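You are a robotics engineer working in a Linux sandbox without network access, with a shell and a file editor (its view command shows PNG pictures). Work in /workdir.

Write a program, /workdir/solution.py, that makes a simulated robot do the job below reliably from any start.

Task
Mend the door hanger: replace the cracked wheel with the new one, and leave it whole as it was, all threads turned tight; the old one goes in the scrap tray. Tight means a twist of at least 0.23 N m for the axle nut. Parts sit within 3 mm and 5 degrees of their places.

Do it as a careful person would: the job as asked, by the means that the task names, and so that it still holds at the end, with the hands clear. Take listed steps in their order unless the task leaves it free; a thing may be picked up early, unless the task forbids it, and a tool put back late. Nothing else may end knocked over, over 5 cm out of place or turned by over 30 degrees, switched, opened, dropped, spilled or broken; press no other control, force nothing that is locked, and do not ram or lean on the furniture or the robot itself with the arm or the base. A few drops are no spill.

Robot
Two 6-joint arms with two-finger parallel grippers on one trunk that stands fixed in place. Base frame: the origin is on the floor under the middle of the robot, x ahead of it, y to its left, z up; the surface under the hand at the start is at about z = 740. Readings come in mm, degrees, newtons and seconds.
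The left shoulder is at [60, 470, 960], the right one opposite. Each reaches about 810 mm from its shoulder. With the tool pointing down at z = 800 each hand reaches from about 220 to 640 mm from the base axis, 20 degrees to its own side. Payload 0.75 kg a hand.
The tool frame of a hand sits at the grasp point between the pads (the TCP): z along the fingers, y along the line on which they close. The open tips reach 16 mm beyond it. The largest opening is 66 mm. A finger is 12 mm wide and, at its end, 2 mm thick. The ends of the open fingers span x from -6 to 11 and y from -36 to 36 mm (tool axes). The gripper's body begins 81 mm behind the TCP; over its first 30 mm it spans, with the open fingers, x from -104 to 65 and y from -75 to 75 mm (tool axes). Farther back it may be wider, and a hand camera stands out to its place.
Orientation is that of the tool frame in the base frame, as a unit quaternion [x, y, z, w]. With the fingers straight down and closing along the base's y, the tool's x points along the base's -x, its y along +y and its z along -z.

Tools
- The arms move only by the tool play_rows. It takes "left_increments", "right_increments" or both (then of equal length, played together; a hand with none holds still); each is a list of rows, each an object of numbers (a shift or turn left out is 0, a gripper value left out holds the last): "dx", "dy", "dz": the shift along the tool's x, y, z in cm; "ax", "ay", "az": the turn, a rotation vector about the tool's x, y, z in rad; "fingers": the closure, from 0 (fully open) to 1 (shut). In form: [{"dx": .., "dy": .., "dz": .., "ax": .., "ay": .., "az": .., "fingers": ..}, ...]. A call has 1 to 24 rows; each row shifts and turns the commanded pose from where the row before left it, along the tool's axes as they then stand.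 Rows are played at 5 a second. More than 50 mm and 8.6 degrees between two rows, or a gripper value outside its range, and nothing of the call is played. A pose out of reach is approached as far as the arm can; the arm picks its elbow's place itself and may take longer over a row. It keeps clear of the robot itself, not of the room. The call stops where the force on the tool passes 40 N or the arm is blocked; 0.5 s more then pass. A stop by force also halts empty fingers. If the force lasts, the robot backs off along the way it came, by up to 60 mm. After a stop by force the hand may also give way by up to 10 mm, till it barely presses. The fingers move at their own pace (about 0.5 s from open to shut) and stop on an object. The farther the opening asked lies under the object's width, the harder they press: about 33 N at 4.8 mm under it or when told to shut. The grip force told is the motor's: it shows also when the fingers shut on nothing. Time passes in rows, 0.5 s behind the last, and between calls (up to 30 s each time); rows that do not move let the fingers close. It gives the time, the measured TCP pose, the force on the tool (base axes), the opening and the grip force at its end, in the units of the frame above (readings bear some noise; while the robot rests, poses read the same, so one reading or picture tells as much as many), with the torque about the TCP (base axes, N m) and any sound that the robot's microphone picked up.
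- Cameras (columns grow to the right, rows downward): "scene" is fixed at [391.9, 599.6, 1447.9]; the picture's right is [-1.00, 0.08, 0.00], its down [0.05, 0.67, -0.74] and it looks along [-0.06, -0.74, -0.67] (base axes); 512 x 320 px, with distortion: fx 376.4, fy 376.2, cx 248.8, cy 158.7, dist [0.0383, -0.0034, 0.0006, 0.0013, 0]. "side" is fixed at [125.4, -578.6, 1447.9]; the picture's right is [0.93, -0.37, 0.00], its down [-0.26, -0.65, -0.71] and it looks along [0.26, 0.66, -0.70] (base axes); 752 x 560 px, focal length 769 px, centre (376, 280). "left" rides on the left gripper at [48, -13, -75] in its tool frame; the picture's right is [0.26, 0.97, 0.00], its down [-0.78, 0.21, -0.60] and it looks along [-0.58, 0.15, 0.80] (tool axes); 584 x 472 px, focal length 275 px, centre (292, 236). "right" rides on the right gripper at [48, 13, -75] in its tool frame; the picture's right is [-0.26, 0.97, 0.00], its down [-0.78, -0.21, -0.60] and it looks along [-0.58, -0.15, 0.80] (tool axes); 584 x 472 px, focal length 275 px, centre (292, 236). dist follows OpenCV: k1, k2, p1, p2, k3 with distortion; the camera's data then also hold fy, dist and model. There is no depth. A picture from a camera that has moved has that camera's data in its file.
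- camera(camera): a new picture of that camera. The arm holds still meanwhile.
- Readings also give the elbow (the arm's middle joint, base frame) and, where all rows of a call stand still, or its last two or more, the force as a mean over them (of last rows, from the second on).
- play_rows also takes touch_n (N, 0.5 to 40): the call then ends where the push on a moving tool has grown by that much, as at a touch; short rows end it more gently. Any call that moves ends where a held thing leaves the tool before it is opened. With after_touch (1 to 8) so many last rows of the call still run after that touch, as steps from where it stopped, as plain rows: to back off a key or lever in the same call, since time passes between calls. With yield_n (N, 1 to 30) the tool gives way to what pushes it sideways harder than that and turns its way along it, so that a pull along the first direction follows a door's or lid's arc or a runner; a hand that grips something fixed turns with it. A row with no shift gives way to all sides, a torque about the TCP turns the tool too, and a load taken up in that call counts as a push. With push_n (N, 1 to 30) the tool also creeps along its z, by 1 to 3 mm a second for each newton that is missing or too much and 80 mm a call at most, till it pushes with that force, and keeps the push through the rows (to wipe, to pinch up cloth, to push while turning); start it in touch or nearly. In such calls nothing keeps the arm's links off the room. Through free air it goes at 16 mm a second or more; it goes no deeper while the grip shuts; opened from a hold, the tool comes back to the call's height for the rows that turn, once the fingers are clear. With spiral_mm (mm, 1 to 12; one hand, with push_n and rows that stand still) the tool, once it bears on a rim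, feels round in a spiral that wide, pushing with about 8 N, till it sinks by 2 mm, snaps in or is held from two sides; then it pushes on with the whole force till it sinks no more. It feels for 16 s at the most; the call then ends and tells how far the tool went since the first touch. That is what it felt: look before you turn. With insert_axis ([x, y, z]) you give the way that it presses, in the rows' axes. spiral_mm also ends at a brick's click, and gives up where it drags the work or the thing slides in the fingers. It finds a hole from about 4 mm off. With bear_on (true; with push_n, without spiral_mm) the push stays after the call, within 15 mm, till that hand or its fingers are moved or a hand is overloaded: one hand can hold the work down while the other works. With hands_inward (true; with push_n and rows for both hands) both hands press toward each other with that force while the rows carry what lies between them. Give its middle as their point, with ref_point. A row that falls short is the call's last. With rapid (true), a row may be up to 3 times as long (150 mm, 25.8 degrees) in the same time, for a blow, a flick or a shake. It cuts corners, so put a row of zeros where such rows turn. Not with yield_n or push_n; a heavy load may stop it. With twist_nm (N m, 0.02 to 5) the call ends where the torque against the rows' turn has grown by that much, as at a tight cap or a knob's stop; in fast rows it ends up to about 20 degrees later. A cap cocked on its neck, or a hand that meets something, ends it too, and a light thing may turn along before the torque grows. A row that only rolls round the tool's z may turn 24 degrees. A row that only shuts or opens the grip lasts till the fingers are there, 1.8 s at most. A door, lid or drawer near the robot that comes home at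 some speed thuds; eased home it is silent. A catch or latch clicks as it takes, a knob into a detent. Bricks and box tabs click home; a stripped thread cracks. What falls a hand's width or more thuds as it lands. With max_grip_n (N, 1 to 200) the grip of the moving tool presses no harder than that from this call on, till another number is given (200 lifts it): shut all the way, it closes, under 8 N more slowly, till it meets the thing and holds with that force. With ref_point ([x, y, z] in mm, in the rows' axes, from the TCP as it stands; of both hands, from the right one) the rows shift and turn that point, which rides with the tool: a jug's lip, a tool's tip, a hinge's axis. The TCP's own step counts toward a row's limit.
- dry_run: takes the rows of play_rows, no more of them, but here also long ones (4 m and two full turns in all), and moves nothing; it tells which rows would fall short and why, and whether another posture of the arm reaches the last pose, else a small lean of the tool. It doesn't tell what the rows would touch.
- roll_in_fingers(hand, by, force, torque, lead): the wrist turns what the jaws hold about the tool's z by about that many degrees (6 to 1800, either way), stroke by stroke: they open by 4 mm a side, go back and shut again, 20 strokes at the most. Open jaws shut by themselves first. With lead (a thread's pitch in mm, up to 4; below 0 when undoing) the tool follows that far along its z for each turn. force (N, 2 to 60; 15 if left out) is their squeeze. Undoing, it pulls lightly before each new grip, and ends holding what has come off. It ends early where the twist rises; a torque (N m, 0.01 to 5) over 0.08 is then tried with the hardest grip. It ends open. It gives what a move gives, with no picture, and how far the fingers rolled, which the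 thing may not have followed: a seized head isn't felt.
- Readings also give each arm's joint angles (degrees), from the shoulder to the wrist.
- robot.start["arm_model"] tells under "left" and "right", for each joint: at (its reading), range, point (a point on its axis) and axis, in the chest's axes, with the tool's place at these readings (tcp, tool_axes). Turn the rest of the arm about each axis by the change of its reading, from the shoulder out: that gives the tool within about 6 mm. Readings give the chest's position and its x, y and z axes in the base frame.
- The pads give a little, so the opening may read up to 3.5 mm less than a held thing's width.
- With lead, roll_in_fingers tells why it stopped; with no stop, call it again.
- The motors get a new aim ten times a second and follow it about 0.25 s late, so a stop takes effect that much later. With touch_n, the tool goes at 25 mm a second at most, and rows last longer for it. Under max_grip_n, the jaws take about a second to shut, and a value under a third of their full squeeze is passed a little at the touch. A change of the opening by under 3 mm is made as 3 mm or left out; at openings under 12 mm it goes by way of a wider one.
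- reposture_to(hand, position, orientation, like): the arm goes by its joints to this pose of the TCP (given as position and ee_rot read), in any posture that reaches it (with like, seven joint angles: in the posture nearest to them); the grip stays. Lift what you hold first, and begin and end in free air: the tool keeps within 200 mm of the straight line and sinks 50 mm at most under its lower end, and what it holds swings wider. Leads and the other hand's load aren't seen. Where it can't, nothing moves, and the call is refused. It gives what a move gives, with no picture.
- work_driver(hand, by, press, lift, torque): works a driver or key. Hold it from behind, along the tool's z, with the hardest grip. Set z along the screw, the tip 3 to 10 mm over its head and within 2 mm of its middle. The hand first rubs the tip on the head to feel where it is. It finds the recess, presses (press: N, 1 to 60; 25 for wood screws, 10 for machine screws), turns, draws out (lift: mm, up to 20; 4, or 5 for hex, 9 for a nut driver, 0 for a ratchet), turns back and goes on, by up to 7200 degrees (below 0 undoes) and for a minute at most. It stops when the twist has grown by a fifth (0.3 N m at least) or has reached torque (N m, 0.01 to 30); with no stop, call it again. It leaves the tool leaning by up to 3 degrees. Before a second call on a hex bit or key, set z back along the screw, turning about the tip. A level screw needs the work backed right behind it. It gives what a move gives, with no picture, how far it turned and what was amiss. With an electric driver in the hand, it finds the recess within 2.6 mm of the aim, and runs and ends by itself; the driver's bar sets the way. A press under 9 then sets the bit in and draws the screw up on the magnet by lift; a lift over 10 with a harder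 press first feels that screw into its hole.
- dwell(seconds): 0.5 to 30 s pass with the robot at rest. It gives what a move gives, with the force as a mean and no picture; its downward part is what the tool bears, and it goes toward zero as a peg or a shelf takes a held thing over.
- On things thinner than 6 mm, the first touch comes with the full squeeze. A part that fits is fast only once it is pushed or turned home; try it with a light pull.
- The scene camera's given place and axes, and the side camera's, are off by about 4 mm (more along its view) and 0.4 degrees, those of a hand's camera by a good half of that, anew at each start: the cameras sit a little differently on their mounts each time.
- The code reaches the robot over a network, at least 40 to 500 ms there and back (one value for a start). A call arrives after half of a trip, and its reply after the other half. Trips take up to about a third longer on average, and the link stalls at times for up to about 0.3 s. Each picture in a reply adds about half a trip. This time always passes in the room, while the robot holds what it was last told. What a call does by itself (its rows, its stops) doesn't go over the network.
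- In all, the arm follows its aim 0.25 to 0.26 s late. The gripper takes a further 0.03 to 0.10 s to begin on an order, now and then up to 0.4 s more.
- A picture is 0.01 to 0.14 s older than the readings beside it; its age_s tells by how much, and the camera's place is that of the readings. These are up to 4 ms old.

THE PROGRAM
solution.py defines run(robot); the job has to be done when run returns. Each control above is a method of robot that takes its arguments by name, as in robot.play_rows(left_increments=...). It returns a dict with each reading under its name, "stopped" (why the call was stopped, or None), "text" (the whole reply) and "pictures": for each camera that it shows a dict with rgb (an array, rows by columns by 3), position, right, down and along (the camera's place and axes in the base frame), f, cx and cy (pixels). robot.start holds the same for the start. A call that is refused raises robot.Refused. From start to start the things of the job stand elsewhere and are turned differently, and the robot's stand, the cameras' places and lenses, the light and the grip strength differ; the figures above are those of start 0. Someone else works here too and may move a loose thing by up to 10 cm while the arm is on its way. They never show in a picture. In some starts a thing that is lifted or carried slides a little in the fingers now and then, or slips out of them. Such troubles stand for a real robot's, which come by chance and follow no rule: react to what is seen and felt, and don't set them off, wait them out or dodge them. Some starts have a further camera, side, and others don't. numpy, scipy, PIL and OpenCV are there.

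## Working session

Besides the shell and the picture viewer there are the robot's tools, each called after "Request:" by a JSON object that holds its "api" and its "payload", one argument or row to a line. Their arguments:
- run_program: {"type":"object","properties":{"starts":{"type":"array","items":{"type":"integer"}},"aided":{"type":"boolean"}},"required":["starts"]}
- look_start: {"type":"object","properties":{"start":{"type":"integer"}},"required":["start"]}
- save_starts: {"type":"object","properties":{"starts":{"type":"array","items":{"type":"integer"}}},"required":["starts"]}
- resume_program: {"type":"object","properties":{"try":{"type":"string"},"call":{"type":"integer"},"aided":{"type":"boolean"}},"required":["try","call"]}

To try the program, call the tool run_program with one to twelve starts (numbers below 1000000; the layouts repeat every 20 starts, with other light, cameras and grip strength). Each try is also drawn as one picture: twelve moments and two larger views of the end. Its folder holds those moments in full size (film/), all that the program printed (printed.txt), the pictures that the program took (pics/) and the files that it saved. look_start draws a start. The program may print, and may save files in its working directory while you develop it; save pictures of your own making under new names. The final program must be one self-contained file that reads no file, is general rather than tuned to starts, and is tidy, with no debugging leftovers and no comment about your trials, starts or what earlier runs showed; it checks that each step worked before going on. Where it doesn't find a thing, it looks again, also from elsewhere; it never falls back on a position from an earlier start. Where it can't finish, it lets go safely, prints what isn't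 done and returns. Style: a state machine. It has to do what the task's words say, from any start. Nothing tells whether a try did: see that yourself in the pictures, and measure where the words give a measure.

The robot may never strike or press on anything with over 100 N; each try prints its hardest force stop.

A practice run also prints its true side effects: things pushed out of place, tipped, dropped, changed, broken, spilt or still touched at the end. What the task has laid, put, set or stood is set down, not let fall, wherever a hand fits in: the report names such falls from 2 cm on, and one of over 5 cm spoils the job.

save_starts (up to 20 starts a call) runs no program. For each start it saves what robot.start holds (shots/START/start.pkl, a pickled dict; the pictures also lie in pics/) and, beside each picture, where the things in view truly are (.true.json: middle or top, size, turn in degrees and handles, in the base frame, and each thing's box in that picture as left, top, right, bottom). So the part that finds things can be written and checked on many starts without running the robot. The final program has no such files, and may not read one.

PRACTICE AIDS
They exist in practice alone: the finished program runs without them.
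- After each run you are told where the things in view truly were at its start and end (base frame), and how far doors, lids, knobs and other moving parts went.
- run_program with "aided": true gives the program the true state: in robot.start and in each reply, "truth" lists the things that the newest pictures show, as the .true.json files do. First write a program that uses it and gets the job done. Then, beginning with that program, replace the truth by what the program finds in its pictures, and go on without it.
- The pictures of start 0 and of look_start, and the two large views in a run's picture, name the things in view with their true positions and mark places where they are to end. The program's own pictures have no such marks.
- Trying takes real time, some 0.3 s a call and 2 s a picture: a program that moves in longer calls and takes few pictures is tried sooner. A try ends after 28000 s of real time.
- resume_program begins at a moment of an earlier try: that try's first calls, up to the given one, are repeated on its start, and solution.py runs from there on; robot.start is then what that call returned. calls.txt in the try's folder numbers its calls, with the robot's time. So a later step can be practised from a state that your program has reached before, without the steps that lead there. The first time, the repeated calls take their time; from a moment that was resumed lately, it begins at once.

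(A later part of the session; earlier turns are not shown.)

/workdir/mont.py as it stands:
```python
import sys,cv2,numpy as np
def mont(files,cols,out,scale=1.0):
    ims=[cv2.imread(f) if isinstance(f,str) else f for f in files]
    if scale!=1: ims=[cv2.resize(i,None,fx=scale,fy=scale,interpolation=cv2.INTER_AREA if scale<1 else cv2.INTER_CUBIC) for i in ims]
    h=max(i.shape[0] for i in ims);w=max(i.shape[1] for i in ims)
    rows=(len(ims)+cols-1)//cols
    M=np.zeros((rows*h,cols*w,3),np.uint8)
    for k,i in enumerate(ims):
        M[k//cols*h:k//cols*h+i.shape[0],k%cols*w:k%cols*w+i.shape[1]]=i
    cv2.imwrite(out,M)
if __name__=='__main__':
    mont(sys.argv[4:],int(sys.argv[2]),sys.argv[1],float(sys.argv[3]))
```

View /workdir/v/a.png

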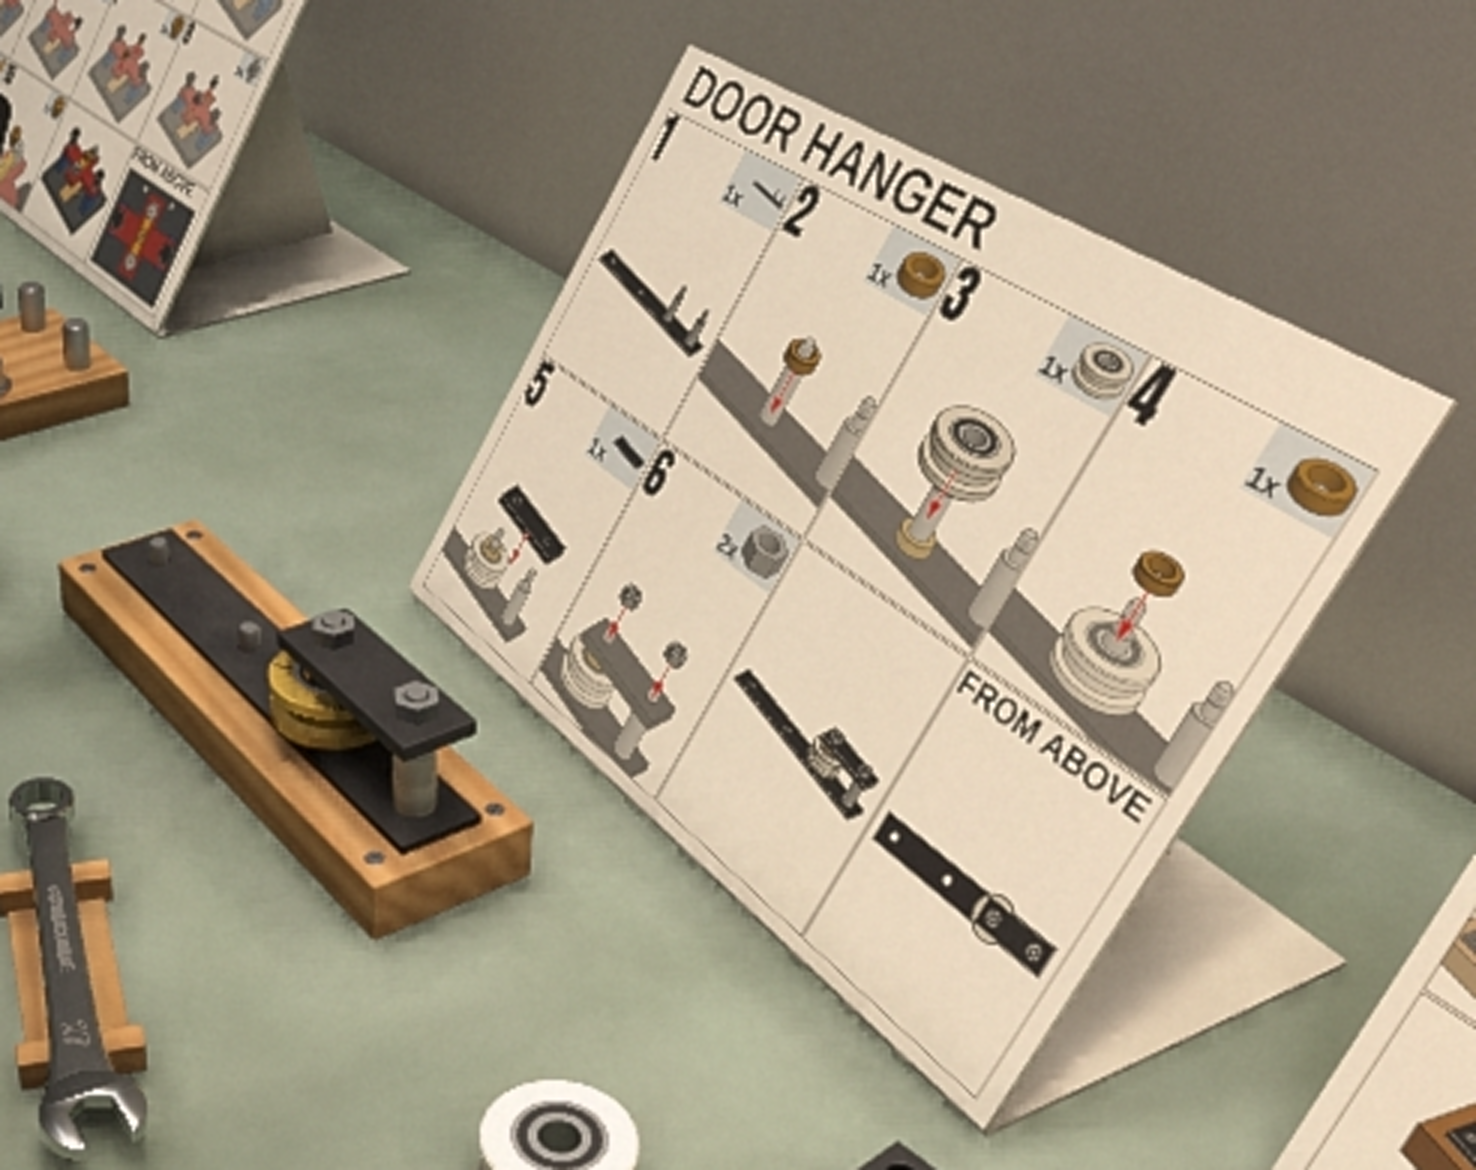

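```bash
cd /workdir; cat > reach.py <<'E'
import json,pickle,glob,numpy as np
for s in range(20):
    d=pickle.load(open(f'shots/{s}/start.pkl','rb'))
    th={}
    for f in glob.glob(f'shots/{s}/pics/*.true.json'):
        for t in json.load(open(f))['things']:
            th[t['name']]=t
    A=np.array(th['cracked wheel']['centre'][:2]);B=A+[0,-64];W=np.array(th['new wheel']['centre'][:2]);T=np.array(th['scrap tray']['centre'][:2])
    out=f'{s:2d} A{A} W{W-A} T{T-A}'
    for h in ('left','right'):
        m=d['arm_model'][h];P=np.array(m['point']);sh=P[1]
        out+=f" | {h} {sh} L {np.linalg.norm(P[3]-P[1]):.0f} {np.linalg.norm(P[5]-P[3]):.0f} {np.linalg.norm(m['tcp']-P[5]):.0f} d: "+' '.join(f'{np.linalg.norm(x-sh[:2]):.0f}' for x in (A,B,W,T))
    print(out)
E
python3 reach.py
```

```text
 0 A[ 470. -145.] W[-73. -59.] T[-115.  283.] | left [ 60. 470.   0.] L 306 300 200 d: 739 793 754 444 | right [  60. -470.    0.] L 306 300 200 d: 523 486 429 676
 1 A[470. -45.] W[-160. -217.] T[-144.  233.] | left [ 60. 470.   0.] L 306 300 200 d: 658 709 774 388 | right [  60. -470.    0.] L 306 300 200 d: 591 546 325 710
 2 A[470. -45.] W[ -52. -235.] T[-112.  286.] | left [ 60. 470.   0.] L 306 300 200 d: 658 709 831 376 | right [  60. -470.    0.] L 306 300 200 d: 591 546 405 771
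 3 A[520. -95.] W[-104. -248.] T[-186.  247.] | left [ 60. 470.   0.] L 306 300 200 d: 729 779 888 420 | right [  60. -470.    0.] L 306 300 200 d: 593 555 378 680
 4 A[470. -45.] W[105.  77.] T[-116.  263.] | left [ 60. 470.   0.] L 306 300 200 d: 658 709 676 387 | right [  60. -470.    0.] L 306 300 200 d: 591 546 719 748
 5 A[470. -45.] W[ 90. -24.] T[-114.  183.] | left [ 60. 470.   0.] L 306 300 200 d: 658 709 735 445 | right [  60. -470.    0.] L 306 300 200 d: 591 546 641 676
 6 A[470. -45.] W[-148. -179.] T[-101.  239.] | left [ 60. 470.   0.] L 306 300 200 d: 658 709 742 414 | right [  60. -470.    0.] L 306 300 200 d: 591 546 359 732
 7 A[ 470. -145.] W[ -70. -179.] T[-132.  258.] | left [ 60. 470.   0.] L 306 300 200 d: 739 793 864 452 | right [  60. -470.    0.] L 306 300 200 d: 523 486 370 646
 8 A[520. -95.] W[ -60. -186.] T[-175.  214.] | left [ 60. 470.   0.] L 306 300 200 d: 729 779 851 452 | right [  60. -470.    0.] L 306 300 200 d: 593 555 442 654
 9 A[520. -95.] W[ -19. -175.] T[-189.  213.] | left [ 60. 470.   0.] L 306 300 200 d: 729 779 861 444 | right [  60. -470.    0.] L 306 300 200 d: 593 555 484 647
10 A[ 470. -145.] W[-180. -231.] T[-137.  227.] | left [ 60. 470.   0.] L 306 300 200 d: 739 793 877 474 | right [  60. -470.    0.] L 306 300 200 d: 523 486 248 616
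11 A[520. -95.] W[-81.  13.] T[-165.  222.] | left [ 60. 470.   0.] L 306 300 200 d: 729 779 670 452 | right [  60. -470.    0.] L 306 300 200 d: 593 555 542 666
12 A[520. -95.] W[  29. -134.] T[-139.  241.] | left [ 60. 470.   0.] L 306 300 200 d: 729 779 853 456 | right [  60. -470.    0.] L 306 300 200 d: 593 555 545 695
13 A[470.  55.] W[ -28. -239.] T[-126.  277.] | left [ 60. 470.   0.] L 306 300 200 d: 583 631 757 316 | right [  60. -470.    0.] L 306 300 200 d: 666 617 477 851
14 A[470. -45.] W[   3. -227.] T[-134.  260.] | left [ 60. 470.   0.] L 306 300 200 d: 658 709 849 376 | right [  60. -470.    0.] L 306 300 200 d: 591 546 458 739
15 A[520. -95.] W[ -48. -189.] T[-156.  218.] | left [ 60. 470.   0.] L 306 300 200 d: 729 779 859 461 | right [  60. -470.    0.] L 306 300 200 d: 593 555 452 666
16 A[520. -95.] W[-138. -226.] T[-172.  209.] | left [ 60. 470.   0.] L 306 300 200 d: 729 779 854 458 | right [  60. -470.    0.] L 306 300 200 d: 593 555 355 651
17 A[ 470. -145.] W[ -91. -250.] T[-70. 285.] | left [ 60. 470.   0.] L 306 300 200 d: 739 793 922 474 | right [  60. -470.    0.] L 306 300 200 d: 523 486 328 698
18 A[520. -95.] W[ -49. -244.] T[-127.  270.] | left [ 60. 470.   0.] L 306 300 200 d: 729 779 907 445 | right [  60. -470.    0.] L 306 300 200 d: 593 555 431 726
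19 A[470. -45.] W[ -53. -212.] T[-145.  213.] | left [ 60. 470.   0.] L 306 300 200 d: 658 709 810 402 | right [  60. -470.    0.] L 306 300 200 d: 591 546 416 691
```

```bash
cd /workdir; cat > solution.py <<'E'
import numpy as np, pickle, time
from scipy.spatial.transform import Rotation as Ro
def show(r,h='right'):
    print(r['time_s'],r[h+'_position'],np.round(np.degrees((Ro.from_quat(r[h+'_ee_rot'])*Ro.from_quat([0,1,0,0]).inv()).as_rotvec()),2),r[h+'_wrist_force'],r[h+'_wrist_torque'],r[h+'_grip_width'],r[h+'_joint angles'],r['stopped'])
def run(robot):
    show(robot.start)
    r=robot.play_rows(right_increments=[{'dz':0}]*2); print(r['text']); print(r.keys(), list(r['pictures']))
    for k in range(3):
        r=robot.play_rows(right_increments=[{'dz':0}]*2); show(r)
    r=robot.play_rows(right_increments=[{'dz':4,'dx':-3.5}]*4); show(r); print(r['text'])
    for k in range(3):
        r=robot.play_rows(right_increments=[{'dz':0}]*2); show(r)
    for ax in ('dx','dy','dz'):
        for sg in (1,-1):
            print(ax,sg)
            for k in range(10):
                r=robot.play_rows(right_increments=[{ax:0.1*sg}]); show(r)
    r=robot.camera(camera='right'); print(r['text']); print(r.keys())
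    r=robot.dwell(seconds=1); print(r['text'])
    r=robot.dry_run(right_increments=[{'dx':-20}]); print(r['text']); print(r.keys())
    for f in (0.25,0.5,0.75,1):
        r=robot.play_rows(right_increments=[{'fingers':f}]); show(r)
        r=robot.camera(camera='right')
E
```

```text
(no output)
```

Request:
{"api": "run_program", "payload": {
  "starts": [0],
  "aided": true
}}

```text
start 0: the program crashed; ended at 5 s after 5 calls; force stops 0; side effects: none; picture: runs/002_start0/film.png
truly, at the start (base frame, mm): new wheel middle [397.0, -204.0, 751.0], turned 19.0 degrees; cheek plate middle [470.0, -177.0, 818.0], turned -90.0 degrees; axle nut middle [470.0, -145.0, 826.0], turned -90.0 degrees; axle nut middle [470.0, -209.0, 826.0], turned -90.0 degrees; cracked wheel middle [470.0, -145.0, 794.0], turned -90.0 degrees; scrap top [355.0, 138.0, 744.0], turned -96.0 degrees; scrap tray middle [355.0, 138.0, 754.0], turned -96.0 degrees; star knob middle [340.0, 249.0, 754.0], turned 0.0 degrees; thumb nut middle [267.0, 242.0, 749.0], turned 0.0 degrees; brass liner middle [420.0, 259.0, 762.0], turned 0.0 degrees; drill bushing middle [480.0, 259.0, 763.0], turned 0.0 degrees; hanger strap middle [470.0, -93.0, 801.0], turned -90.0 degrees; brass liner middle [420.0, 321.0, 762.0], turned 0.0 degrees; star knob middle [340.0, 329.0, 754.0], turned 0.0 degrees; thick washer middle [270.0, 305.0, 744.0], turned 0.0 degrees; stop pin middle [540.0, 259.0, 772.0], turned 0.0 degrees
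truly, at the end (base frame, mm): new wheel middle [397.0, -204.0, 751.0], turned 19.0 degrees; cheek plate middle [470.0, -177.0, 818.0], turned -90.0 degrees; axle nut middle [470.0, -145.0, 826.0], turned -90.0 degrees; axle nut middle [470.0, -209.0, 826.0], turned -90.0 degrees; cracked wheel middle [470.0, -145.0, 794.0], turned -90.0 degrees; scrap top [355.0, 138.0, 744.0], turned -96.0 degrees; scrap tray middle [355.0, 138.0, 754.0], turned -96.0 degrees; star knob middle [340.0, 249.0, 754.0], turned 0.0 degrees; thumb nut middle [267.0, 242.0, 749.0], turned 0.0 degrees; brass liner middle [420.0, 259.0, 762.0], turned 0.0 degrees; drill bushing middle [480.0, 259.0, 763.0], turned 0.0 degrees; hanger strap middle [470.0, -93.0, 801.0], turned -90.0 degrees; brass liner middle [420.0, 321.0, 762.0], turned 0.0 degrees; star knob middle [340.0, 329.0, 754.0], turned 0.0 degrees; thick washer middle [270.0, 305.0, 744.0], turned 0.0 degrees; stop pin middle [540.0, 259.0, 772.0], turned 0.0 degrees
, -174.7, 1099.3] [-0.46  0.34  0.11] [-0.2, 0.1, 0.7] [0.01, 0.02, -0.01] 66.0 [50.0, 6.3, 0.0, 74.7, -0.1, 99.7, 49.8] None
time_s: 1.1
left_position: [341.1, 95.6, 981.5]
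left_ee_rot: [0.001, 1.0, 0.005, -0.003]
left_wrist_force: [0.6, 0.0, 0.3]
left_mean force: [0.06, 0.19, 0.29]
left_wrist_torque: [-0.01, 0.1, 0.01]
left_grip_width: 66.0
left_gripper_force: 0.1
left_joint angles: [53.1, 23.1, 0.0, 72.9, 0.0, 84.8, 53.0]
left_elbow: [164.0, 331.9, 1213.0]
right_position: [308.3, -174.7, 1099.2]
right_ee_rot: [-0.001, 1.0, -0.004, -0.004]
right_wrist_force: [1.4, 2.2, 1.2]
right_mean force: [1.58, 1.8, 1.78]
right_wrist_torque: [-0.03, -0.07, -0.02]
right_grip_width: 66.0
right_gripper_force: 0.0
right_joint angles: [50.0, 6.2, 0.0, 74.7, 0.0, 99.7, 49.8]
right_elbow: [119.0, -399.9, 1251.9]
right joints allow a turn about the tool's z of: [120.0, -220.0]
chest position: [0.0, -0.2, 960.3]
chest axes: [[1.0, 0.0, 0.0], [0.0, 1.0, 0.0], [0.0, 0.0, 1.0]]
dict_keys(['stopped', 'text', 'time_s', 'left_position', 'left_ee_rot', 'left_wrist_force', 'left_mean force', 'left_wrist_torque', 'left_grip_width', 'left_gripper_force', 'left_joint angles', 'left_elbow', 'right_position', 'right_ee_rot', 'right_wrist_force', 'right_mean force', 'right_wrist_torque', 'right_grip_width', 'right_gripper_force', 'right_joint angles', 'right_elbow', "right joints allow a turn about the tool's z of", 'chest position', 'chest axes', 'truth', 'pictures']) []
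2.2 [308.3, -174.7, 1099.1] [-0.46  0.46  0.11] [1.7, 2.9, 1.4] [-0.06, -0.01, 0.01] 66.0 [50.0, 6.2, 0.0, 74.7, 0.0, 99.7, 49.8] None
3.3 [308.3, -174.8, 1099.1] [-0.46  0.46  0.11] [0.8, 1.9, 1.1] [-0.05, -0.01, -0.01] 66.0 [50.0, 6.2, 0.0, 74.7, 0.0, 99.7, 49.8] None
4.5 [308.3, -174.8, 1099.0] [-0.46  0.46  0.11] [0.6, 2.1, 1.0] [-0.08, -0.07, 0.0] 66.0 [50.0, 6.2, 0.0, 74.7, 0.0, 99.7, 49.8] None
Traceback (most recent call last):
  File "solution.py", line 10, in run
    r=robot.play_rows(right_increments=[{'dz':4,'dx':-3.5}]*4); show(r); print(r['text'])
Refused: row 1 steps farther than a row can; nothing moved
```

```bash
cd /workdir; sed -i "s/\[{'dz':4,'dx':-3.5}\]\*4/[{'dz':2,'dx':-1.75}]*8/" solution.py; ls -R runs/002_start0; cat runs/002_start0/calls.txt
```

```text
runs/002_start0:
calls.txt
film
film.png
pics
printed.txt
solution.py

runs/002_start0/film:
00_0s.png
01_0s.png
02_0s.png
03_0s.png
04_0s.png
05_0s.png
06_5s.png
07_5s.png
08_5s.png
09_5s.png
10_5s.png
11_5s.png

runs/002_start0/pics:
000_left.json
000_left.png
000_right.json
000_right.png
000_scene.json
000_scene.png
000_side.json
000_side.png
1 1.1 s play_rows
2 2.2 s play_rows
3 3.3 s play_rows
4 4.5 s play_rows
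```

Request:
{"api": "run_program", "payload": {
  "starts": [0],
  "aided": true
}}

```text
start 0: the program ran to its end; ended at 75 s after 79 calls; force stops 0; side effects: none; picture: runs/003_start0/film.png
truly, at the start (base frame, mm): new wheel middle [397.0, -204.0, 751.0], turned 19.0 degrees; cheek plate middle [470.0, -177.0, 818.0], turned -90.0 degrees; axle nut middle [470.0, -145.0, 826.0], turned -90.0 degrees; axle nut middle [470.0, -209.0, 826.0], turned -90.0 degrees; cracked wheel middle [470.0, -145.0, 794.0], turned -90.0 degrees; scrap top [355.0, 138.0, 744.0], turned -96.0 degrees; scrap tray middle [355.0, 138.0, 754.0], turned -96.0 degrees; star knob middle [340.0, 249.0, 754.0], turned 0.0 degrees; thumb nut middle [267.0, 242.0, 749.0], turned 0.0 degrees; brass liner middle [420.0, 259.0, 762.0], turned 0.0 degrees; drill bushing middle [480.0, 259.0, 763.0], turned 0.0 degrees; hanger strap middle [470.0, -93.0, 801.0], turned -90.0 degrees; brass liner middle [420.0, 321.0, 762.0], turned 0.0 degrees; star knob middle [340.0, 329.0, 754.0], turned 0.0 degrees; thick washer middle [270.0, 305.0, 744.0], turned 0.0 degrees; stop pin middle [540.0, 259.0, 772.0], turned 0.0 degrees
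truly, at the end (base frame, mm): new wheel middle [397.0, -204.0, 751.0], turned 19.0 degrees; cheek plate middle [470.0, -177.0, 818.0], turned -90.0 degrees; axle nut middle [470.0, -145.0, 826.0], turned -90.0 degrees; axle nut middle [470.0, -209.0, 826.0], turned -90.0 degrees; cracked wheel middle [470.0, -145.0, 794.0], turned -90.0 degrees; scrap top [355.0, 138.0, 744.0], turned -96.0 degrees; hanger strap middle [470.0, -93.0, 801.0], turned -90.0 degrees; combination spanner middle [283.0, -180.0, 757.0], turned -88.0 degrees; scrap tray middle [355.0, 138.0, 754.0], turned -96.0 degrees; spanner rest middle [283.0, -180.0, 747.0], turned -88.0 degrees; star knob middle [340.0, 249.0, 754.0], turned 0.0 degrees; leaflet middle [692.0, -88.0, 873.0], turned -106.0 degrees; thumb nut middle [267.0, 242.0, 749.0], turned 0.0 degrees; brass liner middle [420.0, 259.0, 762.0], turned 0.0 degrees; drill bushing middle [480.0, 259.0, 763.0], turned 0.0 degrees; brass liner middle [420.0, 321.0, 762.0], turned 0.0 degrees
.3, 29.1, 0.0, 73.8, 0.2, 78.5, 37.2] None
62.1 [446.6, -175.3, 927.7] [-0.69  1.15  0.  ] [-2.8, -1.9, -3.1] [0.16, -0.19, -0.03] 66.0 [37.3, 29.1, 0.0, 73.6, 0.2, 78.6, 37.2] None
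63.1 [446.7, -175.3, 927.8] [-0.57  1.15  0.  ] [0.7, 1.6, -2.1] [0.11, -0.14, 0.0] 66.0 [37.3, 29.1, 0.0, 73.6, 0.2, 78.6, 37.2] None
64.0 [446.7, -175.3, 927.9] [-0.57  1.15  0.  ] [-0.3, -0.2, -1.7] [0.14, -0.23, -0.01] 66.0 [37.2, 29.0, 0.0, 73.6, 0.2, 78.6, 37.2] None
65.0 [446.3, -175.8, 928.2] [-0.8   1.15  0.  ] [-6.9, -3.5, -4.1] [0.19, -0.27, 0.01] 66.0 [37.2, 29.0, 0.0, 73.6, 0.2, 78.8, 37.1] None
65.9 [446.0, -176.2, 929.9] [-0.8   1.26  0.  ] [-5.4, -4.2, -5.9] [0.22, -0.25, -0.01] 66.0 [37.2, 29.0, 0.0, 73.3, 0.2, 79.3, 37.1] None
66.8 [445.9, -176.3, 930.3] [-0.92  1.38  0.  ] [-5.6, -4.1, -5.3] [0.17, -0.26, -0.05] 66.0 [37.2, 29.0, 0.0, 73.2, 0.2, 79.4, 37.1] None
taken
dict_keys(['stopped', 'text', 'taken', 'truth', 'pictures'])
time_s: 68.9
left_position: [341.1, 95.4, 981.6]
left_ee_rot: [0.001, 1.0, 0.005, -0.003]
left_wrist_force: [0.3, -0.7, 0.1]
left_mean force: [0.16, 0.14, -0.2]
left_wrist_torque: [0.01, 0.02, -0.03]
left_grip_width: 66.0
left_gripper_force: 0.0
left_joint angles: [53.2, 23.1, 0.0, 72.9, -0.1, 84.7, 53.0]
left_elbow: [162.9, 331.9, 1212.9]
right_position: [446.5, -176.0, 930.9]
right_ee_rot: [0.0, 1.0, -0.007, -0.011]
right_wrist_force: [-4.5, -3.5, -3.6]
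right_mean force: [-4.7, -3.09, -4.44]
right_wrist_torque: [0.15, -0.28, 0.01]
right_grip_width: 66.0
right_gripper_force: 0.1
right_joint angles: [37.2, 29.0, 0.0, 73.1, 0.2, 79.4, 37.1]
right_elbow: [216.9, -351.1, 1193.9]
chest position: [0.0, -0.2, 960.3]
chest axes: [[1.0, 0.0, 0.0], [0.0, 1.0, 0.0], [0.0, 0.0, 1.0]]
right hand would fall short: row 1 (row 1: the arm is stretched; short by 94.0 mm and 0.0 degrees; no clear posture reaches the last pose from here)
dict_keys(['stopped', 'text', 'right hand would fall short', 'truth', 'pictures'])
70.3 [446.6, -176.0, 931.2] [-0.8   1.26  0.  ] [-0.3, 0.0, -2.7] [-0.05, -0.03, 0.01] 49.9 [37.2, 29.0, 0.0, 73.1, 0.2, 79.4, 37.1] None
71.8 [446.7, -176.7, 931.4] [-1.03  1.26  0.  ] [0.0, -0.5, -3.1] [-0.05, -0.02, 0.0] 33.0 [37.2, 29.0, 0.0, 73.1, 0.0, 79.6, 37.1] None
73.1 [446.7, -176.6, 931.6] [-1.03  1.26  0.  ] [1.8, 2.3, -1.0] [-0.18, 0.16, 0.01] 16.9 [37.2, 29.0, 0.0, 73.0, 0.0, 79.6, 37.1] None
74.6 [446.7, -176.5, 931.7] [-0.92  1.26  0.  ] [2.7, 1.3, -1.0] [-0.2, 0.16, 0.02] 0.0 [37.2, 28.9, 0.0, 73.0, 0.0, 79.6, 37.1] None
```

```bash
cd /workdir; grep -E '^[0-9]' runs/003_start0/printed.txt | sed 's/ None//'; ls runs/003_start0/pics; python3 mont.py v/a.png 3 1 $(ls runs/003_start0/pics/*right.png)
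```

```text
0.0 [308.4, -174.7, 1099.3] [-0.46  0.34  0.11] [-0.2, 0.1, 0.7] [0.01, 0.02, -0.01] 66.0 [50.0, 6.3, 0.0, 74.7, -0.1, 99.7, 49.8]
2.2 [308.3, -174.7, 1099.1] [-0.46  0.46  0.11] [1.7, 2.9, 1.4] [-0.06, -0.01, 0.01] 66.0 [50.0, 6.2, 0.0, 74.7, 0.0, 99.7, 49.8]
3.3 [308.3, -174.8, 1099.1] [-0.46  0.46  0.11] [0.8, 1.9, 1.1] [-0.05, -0.01, -0.01] 66.0 [50.0, 6.2, 0.0, 74.7, 0.0, 99.7, 49.8]
4.5 [308.3, -174.8, 1099.0] [-0.46  0.46  0.11] [0.6, 2.1, 1.0] [-0.08, -0.07, 0.0] 66.0 [50.0, 6.2, 0.0, 74.7, 0.0, 99.7, 49.8]
6.8 [444.2, -177.4, 942.8] [-0.46  0.69  0.  ] [-11.5, -8.4, -1.7] [-0.25, 0.29, -0.03] 66.0 [37.3, 27.5, 0.0, 73.3, 0.1, 80.1, 37.2]
8.0 [444.7, -176.8, 942.3] [-0.34  0.57  0.  ] [-9.8, -7.2, -1.8] [-0.27, 0.21, -0.02] 66.0 [37.3, 27.6, 0.0, 73.3, 0.1, 79.9, 37.2]
9.1 [444.9, -176.7, 942.4] [-0.34  0.57  0.  ] [-10.2, -6.2, -1.1] [-0.23, 0.19, 0.0] 66.0 [37.3, 27.6, 0.0, 73.2, 0.1, 79.9, 37.2]
10.3 [445.2, -176.7, 942.4] [-0.34  0.57  0.  ] [-8.4, -5.9, 0.0] [-0.19, 0.18, -0.03] 66.0 [37.3, 27.6, 0.0, 73.2, 0.1, 79.9, 37.2]
11.2 [445.4, -176.9, 942.3] [-0.34  0.46  0.  ] [-8.1, -6.0, 0.8] [-0.18, 0.19, -0.05] 66.0 [37.2, 27.6, 0.0, 73.1, 0.1, 79.9, 37.2]
12.2 [446.1, -176.4, 942.7] [-0.23  0.34  0.  ] [0.9, 0.6, 3.2] [-0.28, 0.23, 0.0] 66.0 [37.2, 27.6, 0.0, 73.1, 0.1, 79.7, 37.2]
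13.1 [446.2, -176.3, 942.4] [-0.23  0.34  0.  ] [3.9, 2.3, 4.6] [-0.24, 0.26, 0.0] 66.0 [37.2, 27.7, 0.0, 73.2, 0.1, 79.6, 37.2]
14.0 [445.2, -176.2, 940.8] [-0.34  0.46  0.11] [4.3, 2.6, 3.7] [-0.29, 0.2, 0.03] 66.0 [37.3, 27.7, 0.0, 73.5, 0.1, 79.5, 37.2]
15.0 [444.5, -176.2, 939.6] [-0.34  0.57  0.11] [5.7, 4.0, 3.3] [-0.25, 0.22, 0.05] 66.0 [37.3, 27.7, 0.0, 73.6, 0.1, 79.4, 37.2]
15.9 [443.7, -176.1, 939.0] [-0.34  0.69  0.11] [7.1, 4.1, 3.5] [-0.15, 0.1, 0.05] 66.0 [37.4, 27.7, 0.0, 73.7, 0.1, 79.4, 37.2]
16.9 [442.7, -176.4, 938.0] [-0.46  0.8   0.11] [7.6, 4.8, 3.3] [-0.27, 0.25, 0.06] 66.0 [37.5, 27.7, 0.0, 74.0, 0.1, 79.4, 37.3]
17.8 [440.4, -176.5, 934.4] [-0.69  1.15  0.11] [9.1, 6.2, 2.5] [-0.24, 0.23, 0.04] 66.0 [37.6, 27.7, 0.0, 74.6, 0.1, 79.1, 37.4]
18.7 [439.9, -176.2, 934.2] [-0.8   1.03  0.11] [7.4, 5.4, 2.0] [-0.24, 0.21, 0.05] 66.0 [37.7, 27.7, 0.0, 74.7, 0.1, 79.0, 37.5]
19.7 [438.4, -176.4, 932.1] [-0.92  1.26  0.11] [11.1, 7.4, 2.4] [-0.25, 0.23, 0.05] 66.0 [37.8, 27.6, 0.0, 75.2, 0.1, 78.8, 37.5]
20.6 [438.3, -176.4, 932.1] [-0.92  1.26  0.11] [1.1, 0.4, -1.5] [-0.14, 0.16, 0.03] 66.0 [37.8, 27.6, 0.0, 75.2, 0.1, 78.8, 37.5]
21.6 [438.4, -176.3, 932.2] [-0.92  1.26  0.23] [1.8, 1.1, -1.4] [-0.16, 0.07, 0.0] 66.0 [37.8, 27.6, 0.0, 75.2, 0.1, 78.8, 37.5]
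22.5 [438.5, -176.2, 932.4] [-0.92  1.26  0.23] [-5.1, -4.4, -3.8] [-0.02, -0.04, 0.03] 66.0 [37.8, 27.6, 0.0, 75.2, 0.1, 78.8, 37.5]
23.5 [440.1, -175.2, 934.5] [-0.57  0.92  0.11] [-8.5, -5.6, -4.2] [0.08, -0.2, 0.01] 66.0 [37.8, 27.6, 0.0, 74.7, 0.1, 78.8, 37.5]
24.4 [440.7, -174.9, 935.3] [-0.46  0.8   0.11] [-7.8, -5.7, -4.4] [0.17, -0.28, -0.01] 66.0 [37.7, 27.6, 0.0, 74.6, 0.1, 78.8, 37.5]
25.4 [442.2, -174.8, 938.2] [-0.46  0.57  0.11] [-9.5, -6.7, -3.9] [0.17, -0.32, -0.02] 66.0 [37.6, 27.6, 0.0, 74.0, 0.1, 79.2, 37.5]
26.3 [443.5, -175.1, 939.1] [-0.34  0.46  0.11] [-11.2, -7.2, -2.4] [0.17, -0.28, -0.01] 66.0 [37.5, 27.6, 0.0, 73.8, 0.1, 79.2, 37.4]
27.2 [444.4, -175.1, 939.5] [-0.23  0.46  0.11] [-11.2, -8.7, -3.1] [0.17, -0.25, -0.02] 66.0 [37.4, 27.6, 0.0, 73.7, 0.1, 79.2, 37.3]
28.2 [444.8, -175.2, 939.8] [-0.23  0.46  0.  ] [-10.8, -8.0, -1.8] [0.18, -0.27, -0.02] 66.0 [37.4, 27.6, 0.0, 73.6, 0.1, 79.2, 37.3]
29.1 [445.9, -174.7, 940.9] [-0.11  0.34  0.11] [-12.0, -8.1, -2.1] [0.17, -0.3, -0.04] 66.0 [37.4, 27.8, 0.0, 73.1, 0.1, 79.4, 37.3]
30.1 [446.1, -174.8, 940.9] [-0.11  0.34  0.  ] [-9.6, -5.7, -1.5] [0.1, -0.19, -0.01] 66.0 [37.4, 27.8, 0.0, 73.1, 0.1, 79.5, 37.2]
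31.0 [446.5, -174.4, 941.0] [-0.11  0.34  0.  ] [-11.9, -8.4, -3.5] [0.16, -0.29, 0.03] 66.0 [37.3, 27.9, 0.0, 72.9, 0.1, 79.5, 37.2]
31.9 [447.6, -173.7, 941.1] [-0.11  0.34  0.  ] [-12.5, -9.6, -2.4] [0.2, -0.28, 0.0] 66.0 [37.4, 28.2, 0.0, 72.4, 0.1, 79.7, 37.2]
32.9 [446.9, -172.5, 941.4] [-0.11  0.34  0.11] [-11.2, -10.0, -2.8] [0.17, -0.31, 0.04] 66.0 [37.5, 28.2, 0.0, 72.4, 0.1, 79.7, 37.3]
33.8 [448.0, -171.3, 941.3] [-0.11  0.34  0.11] [-12.4, -9.5, -2.6] [0.2, -0.3, 0.05] 66.0 [37.5, 28.6, 0.0, 71.8, 0.1, 80.0, 37.3]
34.8 [448.1, -171.1, 941.3] [-0.11  0.34  0.11] [-10.3, -9.4, -2.4] [0.18, -0.24, 0.0] 66.0 [37.6, 28.6, 0.0, 71.8, 0.1, 80.0, 37.3]
35.7 [447.3, -169.8, 941.4] [-0.11  0.34  0.11] [-11.5, -8.9, -2.7] [0.18, -0.32, 0.03] 66.0 [37.7, 28.6, 0.0, 71.7, 0.1, 80.0, 37.5]
36.7 [447.3, -167.8, 941.0] [-0.11  0.34  0.23] [-12.4, -10.0, -2.7] [0.18, -0.28, 0.04] 66.0 [37.9, 28.9, 0.0, 71.2, 0.1, 80.2, 37.7]
37.6 [447.8, -166.6, 940.6] [-0.11  0.34  0.11] [-12.6, -10.2, -3.3] [0.19, -0.31, 0.01] 66.0 [38.0, 29.1, 0.0, 71.0, 0.1, 80.2, 37.8]
38.6 [447.8, -166.4, 940.7] [-0.11  0.34  0.23] [-12.2, -10.3, -2.3] [0.2, -0.29, 0.05] 66.0 [38.0, 29.1, 0.0, 70.9, 0.1, 80.3, 37.8]
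39.5 [447.9, -166.2, 940.7] [-0.11  0.34  0.23] [-2.4, -3.2, 1.2] [0.0, -0.05, 0.02] 66.0 [38.0, 29.2, 0.0, 70.9, 0.1, 80.3, 37.8]
40.5 [447.8, -166.2, 940.6] [-0.11  0.34  0.23] [-3.0, -2.3, 0.9] [0.01, -0.03, -0.02] 66.0 [38.0, 29.2, 0.0, 70.9, 0.1, 80.3, 37.8]
41.4 [447.8, -166.3, 940.5] [-0.11  0.34  0.23] [0.7, 0.0, 1.3] [0.03, -0.09, -0.03] 66.0 [38.0, 29.2, 0.0, 70.9, 0.1, 80.3, 37.8]
42.3 [447.5, -167.1, 939.9] [-0.23  0.34  0.11] [4.7, 3.5, 3.6] [-0.06, 0.05, -0.04] 66.0 [38.0, 29.2, 0.0, 71.1, 0.1, 80.3, 37.8]
43.3 [446.8, -168.0, 938.2] [-0.34  0.57  0.11] [5.0, 4.9, 3.7] [-0.22, 0.25, -0.03] 66.0 [37.9, 29.2, 0.0, 71.4, 0.1, 80.2, 37.8]
44.2 [446.9, -169.2, 937.6] [-0.34  0.69  0.11] [5.9, 5.4, 4.2] [-0.23, 0.24, -0.05] 66.0 [37.8, 29.2, 0.0, 71.5, 0.1, 80.2, 37.7]
45.2 [447.9, -170.7, 937.3] [-0.46  0.8   0.11] [4.5, 3.1, 1.8] [-0.14, 0.14, -0.05] 66.0 [37.6, 29.2, 0.0, 71.5, 0.1, 80.2, 37.5]
46.1 [447.8, -171.7, 936.5] [-0.46  0.92  0.11] [6.0, 6.3, 3.5] [-0.21, 0.26, -0.04] 66.0 [37.5, 29.2, 0.0, 71.7, 0.1, 80.1, 37.4]
47.0 [447.2, -172.8, 934.8] [-0.69  1.15  0.  ] [8.8, 7.0, 3.4] [-0.23, 0.26, -0.04] 66.0 [37.5, 29.2, 0.0, 72.1, 0.1, 80.0, 37.3]
48.0 [447.1, -174.0, 933.1] [-0.8   1.15  0.  ] [9.5, 6.5, 3.2] [-0.2, 0.23, -0.02] 66.0 [37.3, 29.2, 0.0, 72.4, 0.1, 79.9, 37.2]
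48.9 [446.9, -175.0, 931.3] [-0.8   1.15  0.  ] [9.3, 8.0, 2.6] [-0.21, 0.29, -0.05] 66.0 [37.3, 29.1, 0.0, 72.8, 0.1, 79.6, 37.2]
49.9 [447.0, -175.0, 931.2] [-0.8   1.15  0.  ] [8.7, 6.4, 1.8] [-0.23, 0.24, -0.03] 66.0 [37.3, 29.1, 0.0, 72.8, 0.1, 79.6, 37.2]
50.8 [447.1, -175.0, 930.8] [-0.69  1.26  0.  ] [8.6, 7.5, 3.1] [-0.21, 0.26, -0.05] 66.0 [37.3, 29.1, 0.0, 72.9, 0.2, 79.4, 37.2]
51.8 [447.1, -174.9, 930.4] [-0.69  1.15  0.  ] [8.3, 6.8, 1.8] [-0.22, 0.29, -0.01] 66.0 [37.3, 29.1, 0.0, 73.0, 0.2, 79.2, 37.2]
52.7 [447.4, -174.7, 929.9] [-0.57  1.03  0.  ] [7.3, 6.1, 2.7] [-0.25, 0.26, -0.01] 66.0 [37.3, 29.1, 0.0, 73.1, 0.2, 78.9, 37.2]
53.6 [447.5, -174.9, 929.6] [-0.57  0.92  0.  ] [5.4, 5.3, 2.7] [-0.21, 0.22, -0.02] 66.0 [37.3, 29.1, 0.0, 73.2, 0.2, 78.9, 37.2]
54.6 [447.3, -174.9, 928.3] [-0.46  0.92  0.  ] [7.8, 6.1, 3.1] [-0.2, 0.28, -0.02] 66.0 [37.3, 29.1, 0.0, 73.4, 0.2, 78.6, 37.2]
55.5 [447.3, -175.0, 928.1] [-0.57  0.92  0.  ] [7.0, 4.9, 2.6] [-0.23, 0.26, 0.01] 66.0 [37.3, 29.1, 0.0, 73.5, 0.2, 78.5, 37.2]
56.5 [447.1, -175.1, 926.3] [-0.46  0.92  0.  ] [6.9, 6.4, 2.9] [-0.19, 0.25, -0.01] 66.0 [37.3, 29.1, 0.0, 73.9, 0.2, 78.1, 37.2]
57.4 [447.3, -175.0, 926.2] [-0.46  0.8   0.  ] [5.9, 4.3, 3.0] [-0.24, 0.3, -0.01] 66.0 [37.3, 29.1, 0.0, 73.9, 0.2, 78.0, 37.2]
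58.4 [447.2, -175.0, 926.1] [-0.46  0.92  0.  ] [0.7, -0.6, -1.1] [0.09, -0.14, 0.0] 66.0 [37.3, 29.1, 0.0, 73.9, 0.2, 78.0, 37.2]
59.3 [447.1, -175.0, 926.2] [-0.46  0.92  0.  ] [-1.4, -2.9, -2.2] [0.21, -0.3, 0.02] 66.0 [37.3, 29.1, 0.0, 73.9, 0.2, 78.0, 37.2]
60.2 [446.7, -175.3, 926.3] [-0.57  1.03  0.  ] [-3.4, -2.8, -3.3] [0.21, -0.29, -0.05] 66.0 [37.3, 29.1, 0.0, 73.9, 0.2, 78.2, 37.2]
61.2 [446.4, -175.6, 926.9] [-0.69  1.15  0.  ] [-7.4, -4.5, -4.7] [0.2, -0.29, -0.07] 66.0 [37.3, 29.1, 0.0, 73.8, 0.2, 78.5, 37.2]
62.1 [446.6, -175.3, 927.7] [-0.69  1.15  0.  ] [-2.8, -1.9, -3.1] [0.16, -0.19, -0.03] 66.0 [37.3, 29.1, 0.0, 73.6, 0.2, 78.6, 37.2]
63.1 [446.7, -175.3, 927.8] [-0.57  1.15  0.  ] [0.7, 1.6, -2.1] [0.11, -0.14, 0.0] 66.0 [37.3, 29.1, 0.0, 73.6, 0.2, 78.6, 37.2]
64.0 [446.7, -175.3, 927.9] [-0.57  1.15  0.  ] [-0.3, -0.2, -1.7] [0.14, -0.23, -0.01] 66.0 [37.2, 29.0, 0.0, 73.6, 0.2, 78.6, 37.2]
65.0 [446.3, -175.8, 928.2] [-0.8   1.15  0.  ] [-6.9, -3.5, -4.1] [0.19, -0.27, 0.01] 66.0 [37.2, 29.0, 0.0, 73.6, 0.2, 78.8, 37.1]
65.9 [446.0, -176.2, 929.9] [-0.8   1.26  0.  ] [-5.4, -4.2, -5.9] [0.22, -0.25, -0.01] 66.0 [37.2, 29.0, 0.0, 73.3, 0.2, 79.3, 37.1]
66.8 [445.9, -176.3, 930.3] [-0.92  1.38  0.  ] [-5.6, -4.1, -5.3] [0.17, -0.26, -0.05] 66.0 [37.2, 29.0, 0.0, 73.2, 0.2, 79.4, 37.1]
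70.3 [446.6, -176.0, 931.2] [-0.8   1.26  0.  ] [-0.3, 0.0, -2.7] [-0.05, -0.03, 0.01] 49.9 [37.2, 29.0, 0.0, 73.1, 0.2, 79.4, 37.1]
71.8 [446.7, -176.7, 931.4] [-1.03  1.26  0.  ] [0.0, -0.5, -3.1] [-0.05, -0.02, 0.0] 33.0 [37.2, 29.0, 0.0, 73.1, 0.0, 79.6, 37.1]
73.1 [446.7, -176.6, 931.6] [-1.03  1.26  0.  ] [1.8, 2.3, -1.0] [-0.18, 0.16, 0.01] 16.9 [37.2, 29.0, 0.0, 73.0, 0.0, 79.6, 37.1]
74.6 [446.7, -176.5, 931.7] [-0.92  1.26  0.  ] [2.7, 1.3, -1.0] [-0.2, 0.16, 0.02] 0.0 [37.2, 28.9, 0.0, 73.0, 0.0, 79.6, 37.1]
000_left.json
000_left.png
000_right.json
000_right.png
000_scene.json
000_scene.png
000_side.json
000_side.png
080_right.json
080_right.png
085_right.json
085_right.png
087_right.json
087_right.png
089_right.json
089_right.png
092_right.json
092_right.png
```

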